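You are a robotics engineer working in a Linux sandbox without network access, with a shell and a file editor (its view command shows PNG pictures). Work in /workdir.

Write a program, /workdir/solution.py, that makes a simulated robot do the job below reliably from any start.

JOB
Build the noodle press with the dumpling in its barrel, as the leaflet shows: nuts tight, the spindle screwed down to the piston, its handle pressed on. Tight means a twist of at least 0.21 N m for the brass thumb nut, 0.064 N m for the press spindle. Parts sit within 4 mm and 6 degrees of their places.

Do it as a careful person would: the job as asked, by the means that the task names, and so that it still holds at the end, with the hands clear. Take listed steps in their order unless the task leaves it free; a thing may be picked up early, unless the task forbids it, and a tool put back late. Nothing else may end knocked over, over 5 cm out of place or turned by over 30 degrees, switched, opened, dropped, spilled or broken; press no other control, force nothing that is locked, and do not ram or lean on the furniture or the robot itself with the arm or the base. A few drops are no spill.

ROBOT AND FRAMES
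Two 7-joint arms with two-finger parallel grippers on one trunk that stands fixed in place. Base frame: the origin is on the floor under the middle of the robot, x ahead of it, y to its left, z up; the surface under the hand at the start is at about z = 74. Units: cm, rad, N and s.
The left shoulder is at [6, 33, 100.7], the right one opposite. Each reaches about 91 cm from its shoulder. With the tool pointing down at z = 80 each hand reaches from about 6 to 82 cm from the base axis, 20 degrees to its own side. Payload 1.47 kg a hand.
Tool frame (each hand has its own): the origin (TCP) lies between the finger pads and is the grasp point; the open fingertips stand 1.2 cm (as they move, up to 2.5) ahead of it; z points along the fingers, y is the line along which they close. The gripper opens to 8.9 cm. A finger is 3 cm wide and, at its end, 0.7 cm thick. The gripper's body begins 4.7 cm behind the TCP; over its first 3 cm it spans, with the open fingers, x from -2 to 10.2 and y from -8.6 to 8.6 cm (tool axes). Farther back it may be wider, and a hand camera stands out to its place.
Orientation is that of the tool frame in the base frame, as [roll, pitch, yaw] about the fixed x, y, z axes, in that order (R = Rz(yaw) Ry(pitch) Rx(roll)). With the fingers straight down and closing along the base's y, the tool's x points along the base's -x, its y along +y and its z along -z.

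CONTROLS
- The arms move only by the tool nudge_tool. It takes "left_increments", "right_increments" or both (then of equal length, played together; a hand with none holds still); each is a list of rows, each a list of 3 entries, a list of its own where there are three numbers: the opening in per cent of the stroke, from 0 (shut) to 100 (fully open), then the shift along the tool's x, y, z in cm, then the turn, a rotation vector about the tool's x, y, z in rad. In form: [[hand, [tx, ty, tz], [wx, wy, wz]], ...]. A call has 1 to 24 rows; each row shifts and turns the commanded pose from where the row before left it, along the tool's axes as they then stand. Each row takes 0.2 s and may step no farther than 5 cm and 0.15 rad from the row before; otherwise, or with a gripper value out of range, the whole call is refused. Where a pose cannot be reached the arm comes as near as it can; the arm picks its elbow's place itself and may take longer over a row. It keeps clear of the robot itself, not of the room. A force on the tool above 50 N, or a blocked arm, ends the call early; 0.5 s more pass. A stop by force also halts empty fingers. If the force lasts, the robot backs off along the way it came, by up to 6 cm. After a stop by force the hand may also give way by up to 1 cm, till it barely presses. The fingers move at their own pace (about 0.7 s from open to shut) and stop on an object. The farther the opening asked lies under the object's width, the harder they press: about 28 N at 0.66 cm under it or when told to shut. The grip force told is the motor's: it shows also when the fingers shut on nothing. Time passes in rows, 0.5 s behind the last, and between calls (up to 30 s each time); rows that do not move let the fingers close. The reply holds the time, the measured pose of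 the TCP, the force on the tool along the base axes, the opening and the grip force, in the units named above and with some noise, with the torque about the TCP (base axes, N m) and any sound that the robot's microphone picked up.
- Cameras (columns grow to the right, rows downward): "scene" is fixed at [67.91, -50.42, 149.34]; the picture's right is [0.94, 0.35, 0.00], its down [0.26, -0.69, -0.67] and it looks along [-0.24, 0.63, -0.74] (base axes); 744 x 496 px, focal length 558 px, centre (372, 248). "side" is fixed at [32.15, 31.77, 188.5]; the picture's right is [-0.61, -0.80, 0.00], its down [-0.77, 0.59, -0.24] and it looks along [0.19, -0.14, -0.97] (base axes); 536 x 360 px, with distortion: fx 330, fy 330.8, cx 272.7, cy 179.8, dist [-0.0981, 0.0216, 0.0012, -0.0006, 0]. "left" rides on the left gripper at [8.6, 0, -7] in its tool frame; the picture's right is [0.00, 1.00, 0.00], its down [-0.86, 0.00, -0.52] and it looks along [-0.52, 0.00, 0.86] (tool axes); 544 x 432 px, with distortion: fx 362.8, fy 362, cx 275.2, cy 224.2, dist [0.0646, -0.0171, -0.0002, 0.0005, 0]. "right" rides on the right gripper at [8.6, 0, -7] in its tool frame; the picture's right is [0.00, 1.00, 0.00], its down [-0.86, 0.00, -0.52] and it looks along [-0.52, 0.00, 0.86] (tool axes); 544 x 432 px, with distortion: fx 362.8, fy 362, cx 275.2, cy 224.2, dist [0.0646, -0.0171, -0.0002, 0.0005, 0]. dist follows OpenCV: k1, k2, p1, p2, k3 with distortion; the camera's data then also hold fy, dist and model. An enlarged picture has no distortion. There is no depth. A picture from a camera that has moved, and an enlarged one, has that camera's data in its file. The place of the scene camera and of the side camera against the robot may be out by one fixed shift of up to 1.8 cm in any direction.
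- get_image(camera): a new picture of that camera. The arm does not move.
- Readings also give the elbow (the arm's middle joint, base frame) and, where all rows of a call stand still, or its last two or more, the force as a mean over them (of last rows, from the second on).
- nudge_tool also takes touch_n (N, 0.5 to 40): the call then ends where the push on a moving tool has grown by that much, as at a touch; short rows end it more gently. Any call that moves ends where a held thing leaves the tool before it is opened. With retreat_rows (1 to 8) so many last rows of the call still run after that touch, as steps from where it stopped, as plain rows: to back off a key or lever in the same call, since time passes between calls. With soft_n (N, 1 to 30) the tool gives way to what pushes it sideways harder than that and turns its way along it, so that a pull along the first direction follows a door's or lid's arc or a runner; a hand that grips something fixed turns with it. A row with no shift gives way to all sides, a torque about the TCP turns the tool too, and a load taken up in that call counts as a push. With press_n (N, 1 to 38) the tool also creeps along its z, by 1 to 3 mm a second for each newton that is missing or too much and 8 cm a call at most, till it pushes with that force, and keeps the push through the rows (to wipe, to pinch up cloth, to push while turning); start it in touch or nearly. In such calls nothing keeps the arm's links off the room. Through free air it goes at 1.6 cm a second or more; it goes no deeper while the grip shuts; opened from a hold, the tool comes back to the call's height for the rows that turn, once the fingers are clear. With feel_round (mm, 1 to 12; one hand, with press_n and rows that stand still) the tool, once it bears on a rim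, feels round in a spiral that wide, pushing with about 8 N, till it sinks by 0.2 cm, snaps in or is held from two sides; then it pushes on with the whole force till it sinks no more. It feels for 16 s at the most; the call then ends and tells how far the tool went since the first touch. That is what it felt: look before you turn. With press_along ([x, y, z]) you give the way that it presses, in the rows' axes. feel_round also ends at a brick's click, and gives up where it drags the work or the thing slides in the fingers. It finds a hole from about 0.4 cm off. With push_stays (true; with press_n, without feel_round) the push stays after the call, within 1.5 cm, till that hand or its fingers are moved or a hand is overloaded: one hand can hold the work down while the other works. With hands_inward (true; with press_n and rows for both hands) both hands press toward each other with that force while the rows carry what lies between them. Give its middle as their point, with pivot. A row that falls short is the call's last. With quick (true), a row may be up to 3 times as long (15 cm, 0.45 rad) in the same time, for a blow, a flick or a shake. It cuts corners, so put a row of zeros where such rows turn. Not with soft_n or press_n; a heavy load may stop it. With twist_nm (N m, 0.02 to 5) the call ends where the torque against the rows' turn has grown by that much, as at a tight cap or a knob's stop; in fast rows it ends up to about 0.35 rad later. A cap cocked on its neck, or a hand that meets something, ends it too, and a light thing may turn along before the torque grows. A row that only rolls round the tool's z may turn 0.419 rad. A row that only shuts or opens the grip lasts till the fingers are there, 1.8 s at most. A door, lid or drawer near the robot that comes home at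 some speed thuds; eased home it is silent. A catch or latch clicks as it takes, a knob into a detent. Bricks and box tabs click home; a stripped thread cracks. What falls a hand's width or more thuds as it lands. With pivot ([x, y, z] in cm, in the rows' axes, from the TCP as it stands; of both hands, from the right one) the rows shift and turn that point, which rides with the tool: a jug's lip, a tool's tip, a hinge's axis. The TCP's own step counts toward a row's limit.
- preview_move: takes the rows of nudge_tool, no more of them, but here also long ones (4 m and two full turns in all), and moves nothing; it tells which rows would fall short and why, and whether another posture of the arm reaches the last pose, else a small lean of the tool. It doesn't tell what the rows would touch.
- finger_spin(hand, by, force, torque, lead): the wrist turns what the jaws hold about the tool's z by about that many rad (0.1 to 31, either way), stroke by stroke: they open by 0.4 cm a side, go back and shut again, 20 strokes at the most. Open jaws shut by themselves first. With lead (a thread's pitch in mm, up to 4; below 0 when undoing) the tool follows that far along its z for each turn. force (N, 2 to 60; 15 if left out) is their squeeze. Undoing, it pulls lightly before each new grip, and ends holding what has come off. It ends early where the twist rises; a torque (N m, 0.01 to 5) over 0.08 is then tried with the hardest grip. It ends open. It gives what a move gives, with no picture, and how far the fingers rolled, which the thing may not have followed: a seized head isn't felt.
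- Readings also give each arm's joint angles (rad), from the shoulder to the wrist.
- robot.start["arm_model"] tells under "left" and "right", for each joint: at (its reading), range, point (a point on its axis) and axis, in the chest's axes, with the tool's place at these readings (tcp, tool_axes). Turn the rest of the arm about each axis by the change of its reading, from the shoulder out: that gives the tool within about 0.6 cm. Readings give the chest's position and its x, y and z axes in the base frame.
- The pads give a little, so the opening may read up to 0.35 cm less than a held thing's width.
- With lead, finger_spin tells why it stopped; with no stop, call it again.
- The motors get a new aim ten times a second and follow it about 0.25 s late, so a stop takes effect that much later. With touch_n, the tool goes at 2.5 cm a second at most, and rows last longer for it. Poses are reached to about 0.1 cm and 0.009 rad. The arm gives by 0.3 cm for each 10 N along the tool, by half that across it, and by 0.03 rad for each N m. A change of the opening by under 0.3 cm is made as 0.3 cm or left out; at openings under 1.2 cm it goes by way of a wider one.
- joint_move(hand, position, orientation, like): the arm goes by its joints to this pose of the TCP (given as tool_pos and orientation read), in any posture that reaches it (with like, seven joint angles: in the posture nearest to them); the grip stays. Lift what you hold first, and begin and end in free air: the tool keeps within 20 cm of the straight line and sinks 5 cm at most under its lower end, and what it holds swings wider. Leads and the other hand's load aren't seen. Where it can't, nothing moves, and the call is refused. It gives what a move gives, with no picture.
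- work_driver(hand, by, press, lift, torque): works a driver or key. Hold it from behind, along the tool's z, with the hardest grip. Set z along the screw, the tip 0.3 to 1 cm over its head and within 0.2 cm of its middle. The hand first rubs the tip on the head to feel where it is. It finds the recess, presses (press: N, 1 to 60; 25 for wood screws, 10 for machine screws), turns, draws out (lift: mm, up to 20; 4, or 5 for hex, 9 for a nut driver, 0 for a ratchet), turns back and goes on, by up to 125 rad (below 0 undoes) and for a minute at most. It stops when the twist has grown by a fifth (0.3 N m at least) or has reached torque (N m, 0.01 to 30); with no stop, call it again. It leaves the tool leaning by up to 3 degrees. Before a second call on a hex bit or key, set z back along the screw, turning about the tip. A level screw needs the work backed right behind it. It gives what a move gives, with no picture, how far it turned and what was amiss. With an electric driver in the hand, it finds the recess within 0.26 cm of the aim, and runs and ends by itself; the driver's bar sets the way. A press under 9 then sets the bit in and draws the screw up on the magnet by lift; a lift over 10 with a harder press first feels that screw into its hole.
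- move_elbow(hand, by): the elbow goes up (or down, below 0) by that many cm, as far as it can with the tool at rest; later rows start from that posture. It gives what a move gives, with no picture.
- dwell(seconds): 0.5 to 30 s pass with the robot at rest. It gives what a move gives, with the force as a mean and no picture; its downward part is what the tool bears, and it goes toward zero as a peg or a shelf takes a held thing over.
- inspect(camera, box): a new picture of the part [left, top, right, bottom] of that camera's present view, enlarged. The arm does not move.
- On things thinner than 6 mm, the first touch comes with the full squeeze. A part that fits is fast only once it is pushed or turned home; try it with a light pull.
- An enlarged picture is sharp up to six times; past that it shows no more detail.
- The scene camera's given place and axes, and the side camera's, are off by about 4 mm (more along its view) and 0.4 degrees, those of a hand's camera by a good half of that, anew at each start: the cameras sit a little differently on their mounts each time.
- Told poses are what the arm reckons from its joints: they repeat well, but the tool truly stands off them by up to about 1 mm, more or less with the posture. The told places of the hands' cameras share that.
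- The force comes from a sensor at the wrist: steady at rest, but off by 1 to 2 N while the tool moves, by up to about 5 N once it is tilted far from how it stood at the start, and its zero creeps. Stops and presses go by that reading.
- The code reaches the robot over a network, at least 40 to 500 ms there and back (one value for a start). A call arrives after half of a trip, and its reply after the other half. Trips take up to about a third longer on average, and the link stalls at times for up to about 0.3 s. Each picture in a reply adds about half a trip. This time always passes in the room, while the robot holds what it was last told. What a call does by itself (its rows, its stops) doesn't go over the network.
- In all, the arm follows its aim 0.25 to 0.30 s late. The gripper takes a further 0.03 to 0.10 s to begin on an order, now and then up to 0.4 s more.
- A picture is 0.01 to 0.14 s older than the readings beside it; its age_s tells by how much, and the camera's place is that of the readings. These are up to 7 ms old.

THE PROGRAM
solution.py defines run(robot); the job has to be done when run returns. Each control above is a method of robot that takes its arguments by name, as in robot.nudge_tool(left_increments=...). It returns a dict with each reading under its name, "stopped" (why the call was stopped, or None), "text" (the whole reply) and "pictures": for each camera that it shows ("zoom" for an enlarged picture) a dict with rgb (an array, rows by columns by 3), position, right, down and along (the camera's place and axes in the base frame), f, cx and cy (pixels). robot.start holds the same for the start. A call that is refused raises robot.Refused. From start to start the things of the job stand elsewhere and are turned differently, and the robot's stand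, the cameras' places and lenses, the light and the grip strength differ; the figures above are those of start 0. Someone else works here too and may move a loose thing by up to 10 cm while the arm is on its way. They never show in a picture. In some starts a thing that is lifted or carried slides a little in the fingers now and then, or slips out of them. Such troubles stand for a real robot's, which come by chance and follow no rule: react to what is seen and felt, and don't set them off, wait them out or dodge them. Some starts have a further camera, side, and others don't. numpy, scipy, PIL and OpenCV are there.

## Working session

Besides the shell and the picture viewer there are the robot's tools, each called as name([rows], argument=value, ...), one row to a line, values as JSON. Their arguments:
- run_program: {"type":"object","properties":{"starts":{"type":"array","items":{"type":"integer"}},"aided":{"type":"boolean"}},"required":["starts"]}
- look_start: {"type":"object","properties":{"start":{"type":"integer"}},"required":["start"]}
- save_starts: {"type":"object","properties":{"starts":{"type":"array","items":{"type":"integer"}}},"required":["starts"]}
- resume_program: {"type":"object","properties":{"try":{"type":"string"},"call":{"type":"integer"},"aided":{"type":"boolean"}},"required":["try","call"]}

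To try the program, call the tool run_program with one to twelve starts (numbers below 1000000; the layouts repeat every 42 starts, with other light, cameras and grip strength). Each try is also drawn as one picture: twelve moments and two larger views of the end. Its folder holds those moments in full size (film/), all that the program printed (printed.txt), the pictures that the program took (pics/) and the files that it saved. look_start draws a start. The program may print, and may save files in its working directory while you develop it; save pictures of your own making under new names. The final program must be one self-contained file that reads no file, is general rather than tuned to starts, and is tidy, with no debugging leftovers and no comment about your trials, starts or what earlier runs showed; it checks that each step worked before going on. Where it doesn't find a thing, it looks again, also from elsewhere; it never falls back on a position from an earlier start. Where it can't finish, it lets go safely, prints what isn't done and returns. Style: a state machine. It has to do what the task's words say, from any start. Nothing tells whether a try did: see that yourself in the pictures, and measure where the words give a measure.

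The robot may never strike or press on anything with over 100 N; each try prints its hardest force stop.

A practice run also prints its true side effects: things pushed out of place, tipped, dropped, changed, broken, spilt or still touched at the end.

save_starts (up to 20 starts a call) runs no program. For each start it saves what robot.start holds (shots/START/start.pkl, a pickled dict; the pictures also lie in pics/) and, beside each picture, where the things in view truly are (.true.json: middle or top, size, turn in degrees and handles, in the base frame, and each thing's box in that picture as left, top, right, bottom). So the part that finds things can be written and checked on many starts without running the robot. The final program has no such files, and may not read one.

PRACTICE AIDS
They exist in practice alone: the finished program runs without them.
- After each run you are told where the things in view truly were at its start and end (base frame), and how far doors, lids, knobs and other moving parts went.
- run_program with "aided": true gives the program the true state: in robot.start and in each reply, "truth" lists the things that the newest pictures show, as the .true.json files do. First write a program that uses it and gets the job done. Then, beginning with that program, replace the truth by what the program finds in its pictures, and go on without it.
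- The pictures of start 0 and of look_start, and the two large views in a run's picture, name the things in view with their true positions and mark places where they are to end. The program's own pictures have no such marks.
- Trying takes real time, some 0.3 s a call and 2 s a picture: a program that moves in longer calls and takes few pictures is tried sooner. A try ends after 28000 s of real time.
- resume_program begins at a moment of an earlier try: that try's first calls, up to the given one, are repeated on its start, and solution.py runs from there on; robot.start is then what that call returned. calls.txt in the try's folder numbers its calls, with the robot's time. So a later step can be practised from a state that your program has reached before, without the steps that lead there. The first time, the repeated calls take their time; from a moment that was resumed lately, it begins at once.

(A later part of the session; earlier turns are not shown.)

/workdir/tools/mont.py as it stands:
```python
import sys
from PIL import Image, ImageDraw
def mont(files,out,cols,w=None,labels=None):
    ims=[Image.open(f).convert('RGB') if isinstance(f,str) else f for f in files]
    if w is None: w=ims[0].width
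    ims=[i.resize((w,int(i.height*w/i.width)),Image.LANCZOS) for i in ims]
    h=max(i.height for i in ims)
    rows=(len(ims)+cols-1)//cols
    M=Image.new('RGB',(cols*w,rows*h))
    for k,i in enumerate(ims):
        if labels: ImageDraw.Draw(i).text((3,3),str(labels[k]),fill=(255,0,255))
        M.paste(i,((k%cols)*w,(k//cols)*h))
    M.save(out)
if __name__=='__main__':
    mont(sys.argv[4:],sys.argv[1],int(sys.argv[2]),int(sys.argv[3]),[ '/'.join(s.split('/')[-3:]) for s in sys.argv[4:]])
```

View /workdir/v/a.png

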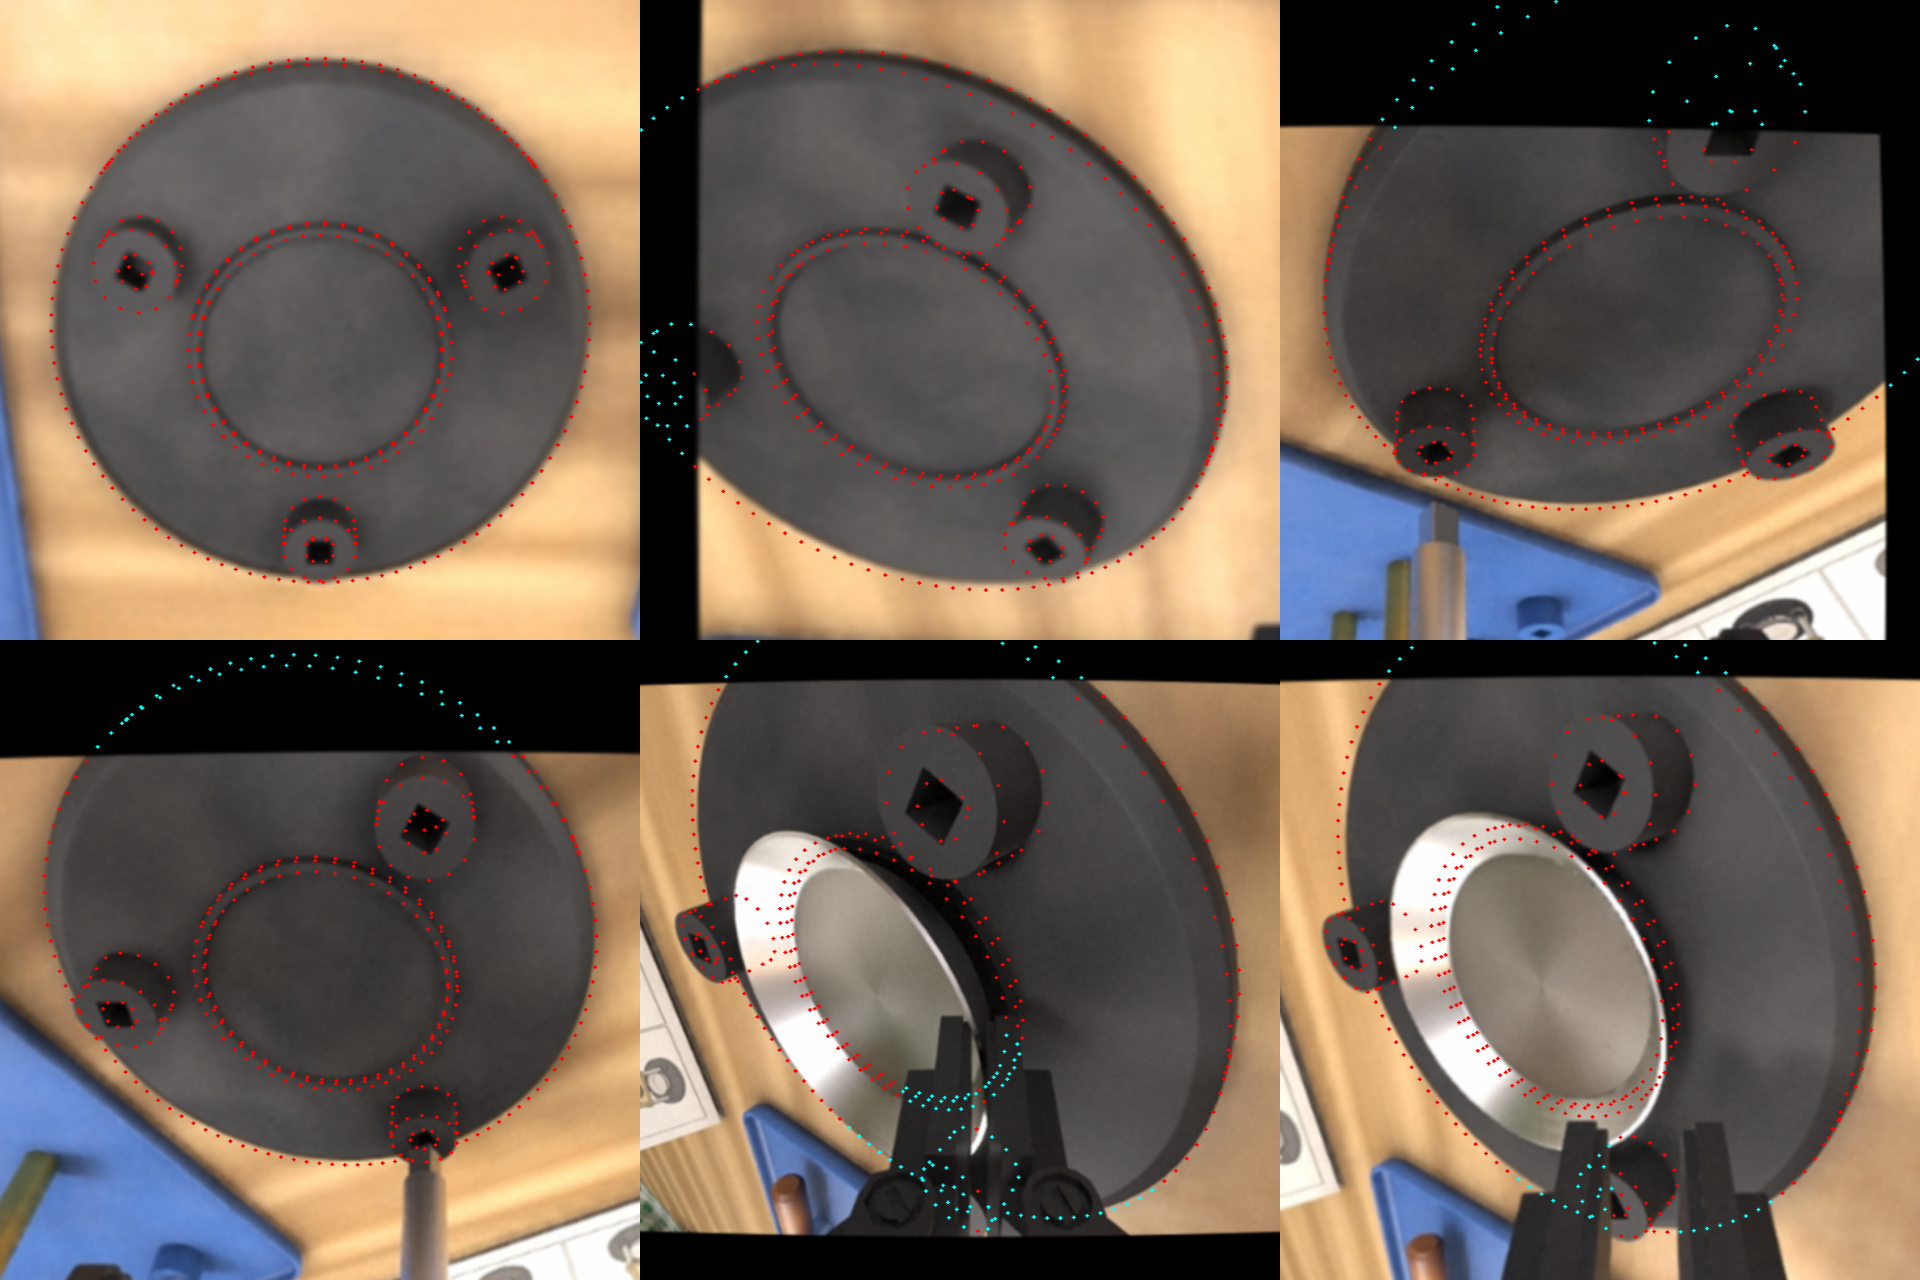

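```bash
cd /workdir && ls -la . src tools dev && cat src/a_geometry.py src/b_parts.py
```

```text
.:
total 48
drwxr-xr-x 10 agent agent 4096 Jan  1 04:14 .
drwxr-xr-x 22 root  root  4096 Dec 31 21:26 ..
drwxr-xr-x  2 agent agent 4096 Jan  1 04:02 dev
drwxr-xr-x  2 agent agent 4096 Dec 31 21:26 pics
drwxr-xr-x 23 agent agent 4096 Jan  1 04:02 runs
drwxr-xr-x 44 agent agent 4096 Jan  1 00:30 shots
-rw-r--r--  1 agent agent 5886 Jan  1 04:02 solution.py
drwxr-xr-x  2 agent agent 4096 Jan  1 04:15 src
drwxr-xr-x  3 agent agent 4096 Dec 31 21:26 start0
drwxr-xr-x  2 agent agent 4096 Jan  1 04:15 tools
drwxr-xr-x  2 agent agent 4096 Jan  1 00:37 v

dev:
total 80
drwxr-xr-x  2 agent agent 4096 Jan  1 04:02 .
drwxr-xr-x 10 agent agent 4096 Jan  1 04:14 ..
-rw-r--r--  1 agent agent 1974 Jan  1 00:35 base0.py
-rw-r--r--  1 agent agent 5298 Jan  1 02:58 base1.py
-rw-r--r--  1 agent agent 1045 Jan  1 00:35 t1.py
-rw-r--r--  1 agent agent 1584 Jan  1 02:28 t10.py
-rw-r--r--  1 agent agent  422 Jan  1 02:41 t11.py
-rw-r--r--  1 agent agent 1248 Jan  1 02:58 t12.py
-rw-r--r--  1 agent agent 1103 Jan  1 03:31 t13.py
-rw-r--r--  1 agent agent  933 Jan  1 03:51 t14.py
-rw-r--r--  1 agent agent  588 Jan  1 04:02 t15.py
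-rw-r--r--  1 agent agent 1976 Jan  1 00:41 t2.py
-rw-r--r--  1 agent agent  530 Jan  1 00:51 t3.py
-rw-r--r--  1 agent agent 1569 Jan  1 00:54 t4.py
-rw-r--r--  1 agent agent  824 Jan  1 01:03 t5.py
-rw-r--r--  1 agent agent  602 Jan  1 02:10 t6.py
-rw-r--r--  1 agent agent 1335 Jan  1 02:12 t7.py
-rw-r--r--  1 agent agent  613 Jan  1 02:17 t8.py
-rw-r--r--  1 agent agent 1926 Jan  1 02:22 t9.py

src:
total 32
drwxr-xr-x  2 agent agent  4096 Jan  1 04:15 .
drwxr-xr-x 10 agent agent  4096 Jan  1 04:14 ..
-rw-r--r--  1 agent agent  7697 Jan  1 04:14 a_geometry.py
-rw-r--r--  1 agent agent  2815 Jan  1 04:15 b_parts.py
-rw-r--r--  1 agent agent 10705 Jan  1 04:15 c_vision.py

tools:
total 32
drwxr-xr-x  2 agent agent 4096 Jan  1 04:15 .
drwxr-xr-x 10 agent agent 4096 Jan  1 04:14 ..
-rw-r--r--  1 agent agent 1353 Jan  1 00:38 cam.py
-rw-r--r--  1 agent agent 1547 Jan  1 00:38 kin.py
-rw-r--r--  1 agent agent  936 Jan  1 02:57 lay.py
-rwxr-xr-x  1 agent agent  236 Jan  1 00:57 log.sh
-rw-r--r--  1 agent agent  703 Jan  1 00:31 mont.py
-rw-r--r--  1 agent agent 1742 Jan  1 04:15 vis.py
"""Builds the noodle press from the parts on the two trays, in the leaflet's order.

Parts are found by fitting their drawn shapes to the edges in the hand cameras' pictures.
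Lengths are in cm, angles in rad, forces in N and twists in N m.
"""
import itertools
import math
from dataclasses import dataclass, field

import cv2
import numpy as np
from scipy.spatial.transform import Rotation

# ---------------------------------------------------------------------------- geometry

UP = np.array([0.0, 0.0, 1.0])
THIRD = 2 * math.pi / 3
rad = math.radians
norm = np.linalg.norm


def rot(vector):
    return Rotation.from_rotvec(vector).as_matrix()


def rotvec(matrix):
    return Rotation.from_matrix(matrix).as_rotvec()


def wrap(angle, period=2 * math.pi):
    return (angle + period / 2) % period - period / 2


def polar(radius, angle, z=0.0):
    return np.array([radius * math.cos(angle), radius * math.sin(angle), z])


def heading(vector):
    return math.atan2(vector[1], vector[0])


class Pose:
    """A place p and a turn R; `a @ b` chains two poses and `a(points)` maps points."""

    def __init__(self, p=(0, 0, 0), R=None):
        self.p = np.array(p, float)
        self.R = np.eye(3) if R is None else R

    def __matmul__(self, other):
        return Pose(self.p + self.R @ other.p, self.R @ other.R)

    def __call__(self, points):
        return np.asarray(points) @ self.R.T + self.p

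    def __add__(self, shift):
        return Pose(self.p + shift, self.R)

    def local(self, points):
        return (np.asarray(points) - self.p) @ self.R

    def inverse(self):
        return Pose(-self.R.T @ self.p, self.R.T)

    @property
    def yaw(self):
        return math.atan2(self.R[1, 0] - self.R[0, 1], self.R[0, 0] + self.R[1, 1])

    @property
    def tilt(self):
        return math.acos(min(1.0, max(-1.0, self.R[2, 2])))


def upright(p=(0, 0, 0), yaw=0.0):
    return Pose(p, rot(yaw * UP))


def tool_axes(facing, lean=0.0, roll=0.0):
    """Fingers down, the camera on the side `facing`, then leant that way and rolled sideways."""
    return rot(facing * UP) @ rot([roll, 0, 0]) @ rot([0, -lean, 0]) @ np.diag([1.0, -1, -1])


class Prism:
    """A convex polygon, grown by a radius that changes with height: (z, radius) pairs."""

    def __init__(self, profile, corners=((0, 0),), pose=None, hole=False):
        self.z, self.r = np.array(profile, float).T
        self.corners = np.array(corners, float)[:, :2]
        self.pose = pose or Pose()
        self.hole = hole

    def distance(self, points):
        """Roughly the distance of points from the surface, below zero inside."""
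        points = self.pose.local(points)
        x, y, z = points[..., 0], points[..., 1], points[..., 2]
        if len(self.corners) == 1:
            across = np.hypot(x - self.corners[0, 0], y - self.corners[0, 1])
        else:
            across, inside = np.inf, len(self.corners) > 2
            for a, b in zip(self.corners, np.roll(self.corners, -1, 0)):
                (ex, ey), dx, dy = b - a, x - a[0], y - a[1]
                t = np.clip((dx * ex + dy * ey) / (ex * ex + ey * ey), 0, 1)
                across = np.minimum(across, np.hypot(dx - t * ex, dy - t * ey))
                inside = inside & (ex * dy > ey * dx)
            across = np.where(inside, -across, across)
        ends = np.maximum(self.z[0] - z, z - self.z[-1]) - (0.1 if self.hole else 0)
        return np.maximum(across - np.interp(z, self.z, self.r), ends)

    def ring(self, z, radius, spacing):
        """Points round the prism at one height, and the tangents there."""
        def middles(length, least=0):
            count = max(least, round(length / spacing))
            return (np.arange(count) + 0.5) / max(count, 1)

        points, angles = [], []
        after = np.roll(self.corners, -1, 0)
        bend = 2 * math.pi / len(self.corners)
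        for a, b in zip(self.corners, after):
            normal = heading(b - a) - math.pi / 2
            run = middles(norm(b - a), 2 if norm(b - a) else 0)
            arc = middles(radius * bend, round(bend * 1.3) if radius else 0)
            points += [a + run[:, None] * (b - a), np.tile(b, (len(arc), 1))]
            angles += [np.full(len(run), normal), normal + bend * arc]
        angles = np.concatenate(angles)
        cos, sin, zero = np.cos(angles), np.sin(angles), np.zeros(len(angles))
        points = np.c_[np.concatenate(points) + radius * np.c_[cos, sin], zero + z]
        return self.pose(points), np.c_[-sin, cos, zero] @ self.pose.R.T

    def flanks(self, eye, spacing):
        """Points on the outline of a round prism's side as seen from eye, and the tangents."""
        eye = self.pose.local(eye) - [*self.corners[0], 0]
        for z0, z1, r0, r1 in zip(self.z, self.z[1:], self.r, self.r[1:]):
            if len(self.corners) > 1 or self.hole or z1 - z0 < spacing / 2:
                continue
            slope = (r1 - r0) / (z1 - z0)
            cosine = (r0 + slope * (eye[2] - z0)) / (norm(eye[:2]) + 1e-9)
            count = round((z1 - z0) / spacing + 0.5)
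            t = ((np.arange(count) + 0.5) / count)[:, None]
            for side in (-1, 1) if abs(cosine) < 1 else ():
                angle = heading(eye) + side * math.acos(cosine)
                a, b = polar(r0, angle, z0), polar(r1, angle, z1)
                points = a + t * (b - a) + [*self.corners[0], 0]
                yield self.pose(points), np.tile(self.pose.R @ (b - a) / norm(b - a), (count, 1))


class Shape:
    """Prisms less the holes in them; of a smooth shape only the outline shows as an edge."""

    def __init__(self, *prisms, smooth=False):
        self.prisms, self.smooth = prisms, smooth
        skin = []
        for prism in prisms:
            levels = np.union1d(prism.z[[0, -1]], np.arange(prism.z[0], prism.z[-1], 1.0))
            skin += [prism.ring(z, np.interp(z, prism.z, prism.r), 0.9)[0] for z in levels]
        self.skin = np.concatenate(skin)
        self.height = self.skin[:, 2].max()
        self.radius = norm(self.skin[:, :2], axis=1).max()

    def distance(self, points):
        distance = np.inf
        for prism in self.prisms:
            own = prism.distance(points)
            distance = np.maximum(distance, -own) if prism.hole else np.minimum(distance, own)
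        return distance

    def hides(self, points, eye, through=False):
        """Which points the shape hides from eye (with through: also which it stands behind)."""
        rays = eye - points
        rays /= norm(rays, axis=1, keepdims=True)
        steps = np.r_[0.06:0.7:0.12, 0.8:4:0.25, 4:max(self.height, self.radius) + 4:0.5]
        steps = np.r_[steps, -steps[:16]] if through else steps
        return self.distance(points[:, None] + steps[:, None] * rays[:, None]).min(1) < -0.012

    def edges(self, eye, spacing):
        """Points on the edges that show from eye, and their tangents, in the shape's frame."""
        found = []
        for prism in self.prisms:
            for z, radius in zip(prism.z, prism.r):
                points, tangents = prism.ring(z, radius, spacing)
                keep = np.ones(len(points), bool)
                for other in self.prisms:
                    if other is not prism and not other.hole and not prism.hole:
                        keep &= other.distance(points + 0.02 * (self.height / 2 > z) * UP - 0.01 * UP) > 0
                found.append((points[keep], tangents[keep]))
            found += prism.flanks(eye, spacing)
        points, tangents = (np.concatenate(each) for each in zip(*found))
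        seen = (np.abs(self.distance(points)) < 0.03) & ~self.hides(points, eye, self.smooth)
        return points[seen], tangents[seen]


# ------------------------------------------------------------------------------- parts

TABLE = 74.0        # height of the table's top
TRAY = 74.4         # height of the trays' floors
LEG_CIRCLE = 7.2    # from the press's axis to its legs
CORNERS = [polar(LEG_CIRCLE, k * THIRD) for k in range(3)]


def tube(radius, z0, z1, bevel=0.0, **rest):
    """A straight prism with bevelled ends."""
    if not bevel:
        return Prism([(z0, radius), (z1, radius)], **rest)
    end = radius + (bevel if rest.get("hole") else -bevel)
    return Prism([(z0, end), (z0 + bevel, radius), (z1 - bevel, radius), (z1, end)], **rest)


def square(side):
    return [polar(side / math.sqrt(2), (k + 0.5) * math.pi / 2) for k in range(4)]


def along_y(z, sign):
    return Pose([0, 0, z], rot([sign * math.pi / 2, 0, 0]))


SHAPES = {
    "foot": Shape(
        tube(9.8, 0, 1.4),
        tube(4.8, 1.4, 1.7), tube(4.45, 1.5, 1.7, hole=True),
        *[tube(1.4, 1.4, 3.2, corners=[c]) for c in CORNERS],
        *[tube(0, 1.5, 3.2, corners=square(1.04), pose=upright(c, heading(c)), hole=True) for c in CORNERS]),
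    "dish": Shape(Prism([(0, 4.2), (1.7, 5.2)]), Prism([(0.2, 4.05), (1.7, 5.05)], hole=True)),
    "leg": Shape(
        tube(0, 0, 1.7, corners=square(1.0)),
        Prism([(1.7, 0.8), (7.65, 0.8), (7.651, 0.4), (19.8, 0.4), (19.9, 0.3)])),
    "plate": Shape(
        tube(1.6, 0, 0.8, corners=CORNERS), tube(3.05, 0, 0.8, hole=True),
        *[tube(0.465, 0, 0.8, corners=[c], hole=True) for c in CORNERS]),
    "cup": Shape(
        Prism([(0, 3.0), (0.8, 3.0), (0.801, 3.5), (1.0, 3.5), (1.001, 3.03), (2.4, 3.03)]),
        tube(2.73, 0.5, 2.4, hole=True)),
    "barrel": Shape(tube(2.7, 0, 6.2), tube(2.38, 0, 6.2, hole=True)),
    "dumpling": Shape(
        Prism([(0, 1.3), (0.1, 1.7), (0.4, 2.0), (0.8, 2.1), (2.6, 2.1), (3.0, 2.0), (3.3, 1.7), (3.4, 1.3)]),
        smooth=True),
    "piston": Shape(Prism([(0, 2.3), (1.0, 2.3), (1.001, 0.8), (5.2, 0.8)])),
    "sleeve": Shape(tube(0.8, 0, 9.5), tube(0.44, 0, 9.5, hole=True)),
    "yoke": Shape(
        *[tube(1.3, 0, 0.8, corners=[(0, 0, 0), c]) for c in CORNERS], tube(1.7, 0, 2.0),
        tube(0.7, 0, 2.0, hole=True), *[tube(0.465, 0, 0.8, corners=[c], hole=True) for c in CORNERS]),
    "nut": Shape(tube(1.38, 0, 1.4), tube(0.42, 0, 1.4, hole=True)),
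    "spindle": Shape(Prism([(0, 0.65), (6.05, 0.65), (6.051, 1.47), (7.25, 1.47), (7.251, 0.48), (8.5, 0.48)])),
    "handle": Shape(
        tube(1.1, 0, 2.6),
        *[Prism([(1.1, 0.37), (3.1, 0.37), (3.101, 0.9), (7.7, 0.9), (8.0, 0.6)], pose=along_y(2.0, sign))
          for sign in (-1, 1)]),
}


@dataclass(eq=False)
class Body:
    """A part and where it is believed to be."""
    kind: str
    pose: Pose

    @property
    def shape(self):
        return SHAPES[self.kind]
```

```bash
cd /workdir && cat src/c_vision.py tools/vis.py /tmp/c.py
```

```text
# ------------------------------------------------------------------------------ vision

CAMERA = np.array([8.6, 0.0, -7.0])      # a hand camera's place in the tool frame
SIGHT = np.array([-0.516, 0.0, 0.856])   # and the way it looks


def fingertip(width):
    """How far the fingertips stand ahead of the TCP at an opening."""
    return math.sqrt(5.5 ** 2 - (width / 2 - 0.9) ** 2) - 3.0


def hand_boxes(width):
    """The hand as boxes in the tool frame, [lowest corner, highest corner]; fingers first."""
    end, half = fingertip(width), width / 2
    knuckle = min(half + 5.3, 0.27 * width + 6.2)
    finger = [[(-1.5, half, end - 1), (1.5, half + 0.7, end)],
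              [(-1.5, half, end - 4.2), (1.5, half + 1.5, end - 1)],
              [(-1.2, half + 0.3, end - 6), (1.2, half + 2.8, end - 3.0)],
              [(-0.7, half + 1, end - 10), (0.7, knuckle, end - 5.5)]]
    mirrored = [[(lo[0], -hi[1], lo[2]), (hi[0], -lo[1], hi[2])] for lo, hi in finger]
    return np.array(finger + mirrored + [
        [(-2.6, -5.1, -8), (2.6, 5.1, -4.7)], [(-3.6, -5.1, -16), (3.6, 5.1, -8)],
        [(-5.5, -1.6, -12), (-3.2, 1.6, -8.4)], [(-5, -5, -30), (5, 5, -16)],
        [(3.6, -0.5, -13), (6, 0.5, -10.5)], [(6, -0.5, -12), (8.5, 0.5, -9)],
        [(7.6, -1.2, -10), (11, 1.2, -6.7)]], float)


class View:
    """A picture without distortion, its camera's pose, and the hand that carries the camera."""

    def __init__(self, picture, tool=None, width=0.0, mount=np.zeros(6)):
        self.f, self.centre = picture["f"], np.array([picture["cx"], picture["cy"]])
        rgb = np.ascontiguousarray(picture["rgb"], np.uint8)
        if "dist" in picture:
            def matrix(fy):
                return np.array([[self.f, 0, picture["cx"] - 0.5], [0, fy, picture["cy"] - 0.5], [0, 0, 1]])
            rgb = cv2.undistort(rgb, matrix(picture.get("fy", self.f)), np.array(picture["dist"], float),
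                                None, matrix(self.f))
        self.rgb = cv2.GaussianBlur(rgb.astype(np.float32), (0, 0), 0.8)
        self.tone = np.sqrt(self.rgb + 4)
        self.size = np.array(rgb.shape[1::-1])
        axes = np.array([picture[key] for key in ("right", "down", "along")], float).T
        self.told = Pose(picture["position"], Rotation.from_matrix(axes).as_matrix())
        self.tool, self.width, self.fields = tool, width, {}
        self.camera = self.told
        self.remount(mount)

    def remount(self, mount):
        """Corrects the camera's pose by a shift and a turn in the tool frame."""
        if self.tool:
            R = self.tool.R
            self.camera = Pose(self.told.p + R @ mount[:3], rot(R @ mount[3:]) @ self.told.R)

    def project(self, points):
        """Pixel coordinates and depths of points."""
        local = self.camera.local(points)
        depth = np.maximum(local[..., 2], 0.1)
        return local[..., :2] * (self.f / depth[..., None]) + self.centre - 0.5, depth

    def normals(self, points, tangents):
        """Unit normals, in the picture, of edges through points."""
        step = self.project(points + 0.01 * tangents)[0] - self.project(points)[0]
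        return step[:, ::-1] * [1, -1] / (norm(step, axis=1, keepdims=True) + 1e-9)

    def shows(self, points):
        """Which points lie in the picture and not behind the fingers."""
        pixels, depth = self.project(points)
        shown = ((pixels > 5) & (pixels < self.size - 6)).all(-1) & (depth > 1)
        if self.tool:
            rays = self.tool.local(points) - CAMERA + 1e-9
            for box in hand_boxes(self.width)[:8]:
                low, high = (box[0] - CAMERA) / rays, (box[1] - CAMERA) / rays
                enter, leave = np.minimum(low, high).max(-1), np.maximum(low, high).min(-1)
                shown &= (enter > leave) | (enter > 0.98)
        return shown

    @staticmethod
    def sample(image, pixels):
        pixels = pixels.astype(np.float32).reshape(-1, pixels.shape[-2], 2)
        return cv2.remap(image, pixels, None, cv2.INTER_LINEAR)

    def field(self, blur):
        """The edges' direction at each pixel, as a doubled angle's cosine and sine; zero where none."""
        blur = round(2 ** (round(2 * math.log2(max(blur, 0.7))) / 2), 1)
        if blur not in self.fields:
            tone = cv2.GaussianBlur(self.tone, (0, 0), max(0.3 * blur, 0.3))
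            dx, dy = cv2.Sobel(tone, -1, 1, 0, scale=0.125), cv2.Sobel(tone, -1, 0, 1, scale=0.125)
            xx, yy, xy = ((a * b).sum(-1) for a, b in ((dx, dx), (dy, dy), (dx, dy)))
            tensor = cv2.GaussianBlur(np.dstack([xx - yy, 2 * xy, xx + yy]), (0, 0), blur)
            floor = 2 * np.median(tensor[::4, ::4, 2]) + 0.02 / blur
            self.fields[blur] = tensor[..., :2] / (tensor[..., 2:] + floor)
        return self.fields[blur]

    def agreement(self, pixels, normals, blur):
        """How well the picture's edges run as expected at the pixels: 1 fully, 0 by chance."""
        found = self.sample(self.field(blur), pixels)
        return (found[..., 0] * (normals[:, 0] ** 2 - normals[:, 1] ** 2)
                + found[..., 1] * 2 * normals[:, 0] * normals[:, 1])

    def nearest_edges(self, pixels, normals, reach):
        """Distances in pixels along the normals to the likeliest edge, and weights for them."""
        steps = np.linspace(-1, 1, 33) * reach[:, None]
        line = pixels[:, None] + steps[..., None] * normals[:, None]
        aside = normals[:, None, ::-1] * [1, -1]
        slope = sum(self.sample(self.tone, line + shift * aside + normals[:, None])
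                    - self.sample(self.tone, line + shift * aside - normals[:, None])
                    for shift in (-1.5, 0, 1.5))
        strength = norm(slope, axis=-1) / 3
        peak = np.zeros(strength.shape, bool)
        peak[:, 1:-1] = (strength[:, 1:-1] > strength[:, :-2]) & (strength[:, 1:-1] >= strength[:, 2:])
        trust = strength ** 2 / (strength ** 2 + 0.25)
        likely = peak * trust * strength ** 0.3 * np.exp(-2 * np.linspace(-1, 1, 33) ** 2)
        best, rows = np.clip(likely.argmax(1), 1, 31), np.arange(len(pixels))
        before, at, after = (strength[rows, best + k] for k in (-1, 0, 1))
        fine = np.clip((before - after) / (2 * (before - 2 * at + after) - 1e-9), -0.5, 0.5)
        return steps[rows, best] + fine * reach / 16, (peak * trust)[rows, best]


def outline(bodies, view, others=(), spacing=0.25):
    """The bodies' edges that nothing known hides in a view: points and tangents."""
    found, eye = [], view.camera.p
    for body in bodies:
        pose = body.pose
        points, tangents = body.shape.edges(pose.local(eye), spacing * max(1, body.shape.radius / 4))
        points, tangents = pose(points), tangents @ pose.R.T
        for other in (*bodies, *others):
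            if other is not body and len(points):
                shown = ~screens(other, points, eye)
                points, tangents = points[shown], tangents[shown]
        found.append((points, tangents))
    return tuple(np.concatenate(each) for each in zip(*found))


def screens(body, points, eye):
    """Which points a body hides from eye."""
    points, eye = body.pose.local(points), body.pose.local(eye)
    rays = eye - points + 1e-9
    shape = body.shape
    low = ([-shape.radius, -shape.radius, 0] - points) / rays
    high = ([shape.radius, shape.radius, shape.height] - points) / rays
    enter = np.maximum(np.minimum(low, high).max(1), 0.1 / norm(rays, axis=1))
    leave = np.minimum(np.maximum(low, high).min(1), 1)
    near, hidden = enter < leave, np.zeros(len(points), bool)
    if near.any():
        along = np.linspace(enter[near], leave[near], 20).T
        hidden[near] = shape.distance(points[near, None] + along[..., None] * rays[near, None]).min(1) < 0
    return hidden


@dataclass
class Fit:
    motion: Pose        # takes the bodies from where they were believed to where they show
    score: float        # agreement of the pictures' edges with theirs, up to 1
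    mount: np.ndarray   # the camera's correction, where that was fitted too


def fit(views, bodies, frame, play, reach, others=(), mount_play=np.zeros(6)):
    """Moves bodies, as one, onto the edges in the views.

    play holds the likely shifts along and turns about the axes of frame, and mount_play the
    same for the camera on its mount; edges are sought within reach.
    """
    play = np.r_[play, mount_play]
    free, x, motion = play > 0, np.zeros(12), Pose()
    for turn in range(7):
        if turn in (0, 3):
            moved = [Body(body.kind, motion @ body.pose) for body in bodies]
            edges = [outline(moved, view, others) for view in views]
            edges = [(motion.local(points), tangents @ motion.R) for points, tangents in edges]
        rows, errors, weights, scores = [], [], [], []
        for view, (points, tangents) in zip(views, edges):
            points, tangents = motion(points), tangents @ motion.R.T
            shown = view.shows(points)
            if not shown.any():
                continue
            points, (pixels, depth) = points[shown], view.project(points[shown])
            normals = view.normals(points, tangents[shown])
            error, weight = view.nearest_edges(pixels, normals, np.maximum(reach * view.f / depth, 3))
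            slant = -((pixels - view.centre) * normals).sum(1) / view.f
            across = np.c_[normals, slant] @ view.camera.R.T
            axes = view.tool.R if view.tool else np.eye(3)
            rows.append(np.c_[across @ frame.R, np.cross(points - motion(frame.p), across) @ frame.R,
                              -across @ axes, -np.cross(points - view.camera.p, across) @ axes])
            errors.append(error * depth / view.f)
            weights.append(weight)
            scores.append(view.agreement(pixels, normals, 0.04 * view.f / depth.mean()).ravel())
        if sum(map(len, rows)) < 20:
            return Fit(Pose(), 0.0, np.zeros(6))
        rows, errors, weights = np.concatenate(rows)[:, free], np.concatenate(errors), np.concatenate(weights)
        step, prior = np.zeros(free.sum()), play[free] ** -2
        for scale in np.array([1, 0.5, 0.3, 0.25]) * reach:
            weight = weights / (1 + ((errors - rows @ step) / scale) ** 2) ** 2 / 0.1 ** 2
            step = np.linalg.solve(rows.T * weight @ rows + np.diag(prior),
                                   rows.T @ (weight * errors) - prior * x[free])
        x[free] += step
        motion = frame @ Pose(x[:3], rot(x[3:6])) @ frame.inverse()
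        if mount_play.any():
            for view in views:
                view.remount(x[6:])
        reach = max(0.6 * reach, 0.12)
    return Fit(motion, float(np.concatenate(scores).mean()), x[6:])
import sys,json,glob,os,time,importlib.util,pickle
import numpy as np,cv2
from PIL import Image
sys.path.insert(0,'/workdir/tools')
src=''.join(open(f).read() for f in sorted(glob.glob('/workdir/src/[a-y]_*.py')))
open('/tmp/sol_mod.py','w').write(src)
sys.path.insert(0,'/tmp')
from sol_mod import *
import sol_mod as S
from mont import mont
np.set_printoptions(suppress=True,precision=3,linewidth=200)
CAMR=np.array([[0,1,0],[-0.8564,0,-0.5163],[-0.5163,0,0.8564]]).T
def pic(f):
    c=json.load(open(f.replace('.png','.json'))); c['rgb']=np.array(Image.open(f).convert('RGB')); return c
def toolof(c):
    R=np.array([c['right'],c['down'],c['along']]).T@CAMR.T
    R=Rotation.from_matrix(R).as_matrix()
    return Pose(np.array(c['position'])-R@CAMERA,R)
def load(f,width=8.89,mount=np.zeros(6),tool=None):
    c=pic(f)
    if tool is None and ('left' in os.path.basename(f) or 'right' in os.path.basename(f)): tool=toolof(c)
    v=View(c,tool,width,mount); v.name=f; return v
def draw(view,bodies,others=(),k=2,crop=None,spacing=0.25,out=700):
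    im=np.clip(view.rgb,0,255).astype(np.uint8)
    P,T=outline(bodies,view,others,spacing); s=view.shows(P); uv=view.project(P)[0]
    if crop is None: lo=np.zeros(2); sz=view.size.astype(float)
    else:
        u=uv[s] if s.any() else uv
        c=(u.min(0)+u.max(0))/2; h=(u.max(0)-u.min(0)).max()/2*1.12+6; lo=c-h; sz=np.array([2*h,2*h]); k=out/(2*h)
    M=np.array([[k,0,-lo[0]*k],[0,k,-lo[1]*k]])
    im=cv2.warpAffine(im,M,(int(sz[0]*k),int(sz[1]*k)),flags=cv2.INTER_CUBIC)
    for p,ok in zip(uv,s):
        q=((p-lo)*k*16).astype(int)
        if np.abs(q).max()<1e6: cv2.circle(im,tuple(map(int,q)),20,(255,0,0) if ok else (0,255,255),-1,cv2.LINE_AA,4)
    return Image.fromarray(im)
import sys; sys.path.insert(0,'/workdir/tools')
from vis import *
fs=[('004','000',8.89),('004','004',8.89),('004','006',8.89),('007','020',1.5),('008','024',1.5),('009','023',8.89),('010','024',8.89),('010','031',8.89),('012','018',0.2),('012','025',1.3)]
V=[]
for r,n,w in fs:
    g=glob.glob(f'runs/{r}_start0/pics/{n}_left.png') or sorted(glob.glob(f'runs/{r}_start0/pics/02*_left.png'))
    V.append(load(g[0],w))
foot=Body('foot',upright([61.2,25,74]))
t=time.time()
F=fit(V,[foot],foot.pose,[1,1,0.3,0,0,0.05],0.6,mount_play=np.array([.3,.3,.3,.006,.006,.006]))
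print(time.time()-t,F.score,F.mount,(F.motion@foot.pose).p,(F.motion@foot.pose).yaw)
foot.pose=F.motion@foot.pose
for v in V:
    G=fit([v],[foot],foot.pose,[1,1,0,0,0,0.05],0.3); print(v.name,G.score,(G.motion@foot.pose).p-foot.pose.p,(G.motion@foot.pose).yaw)
mont([draw(V[i],[foot],crop=1,out=640) for i in (1,3,5,7,8,9)],'v/a.png',3)
```

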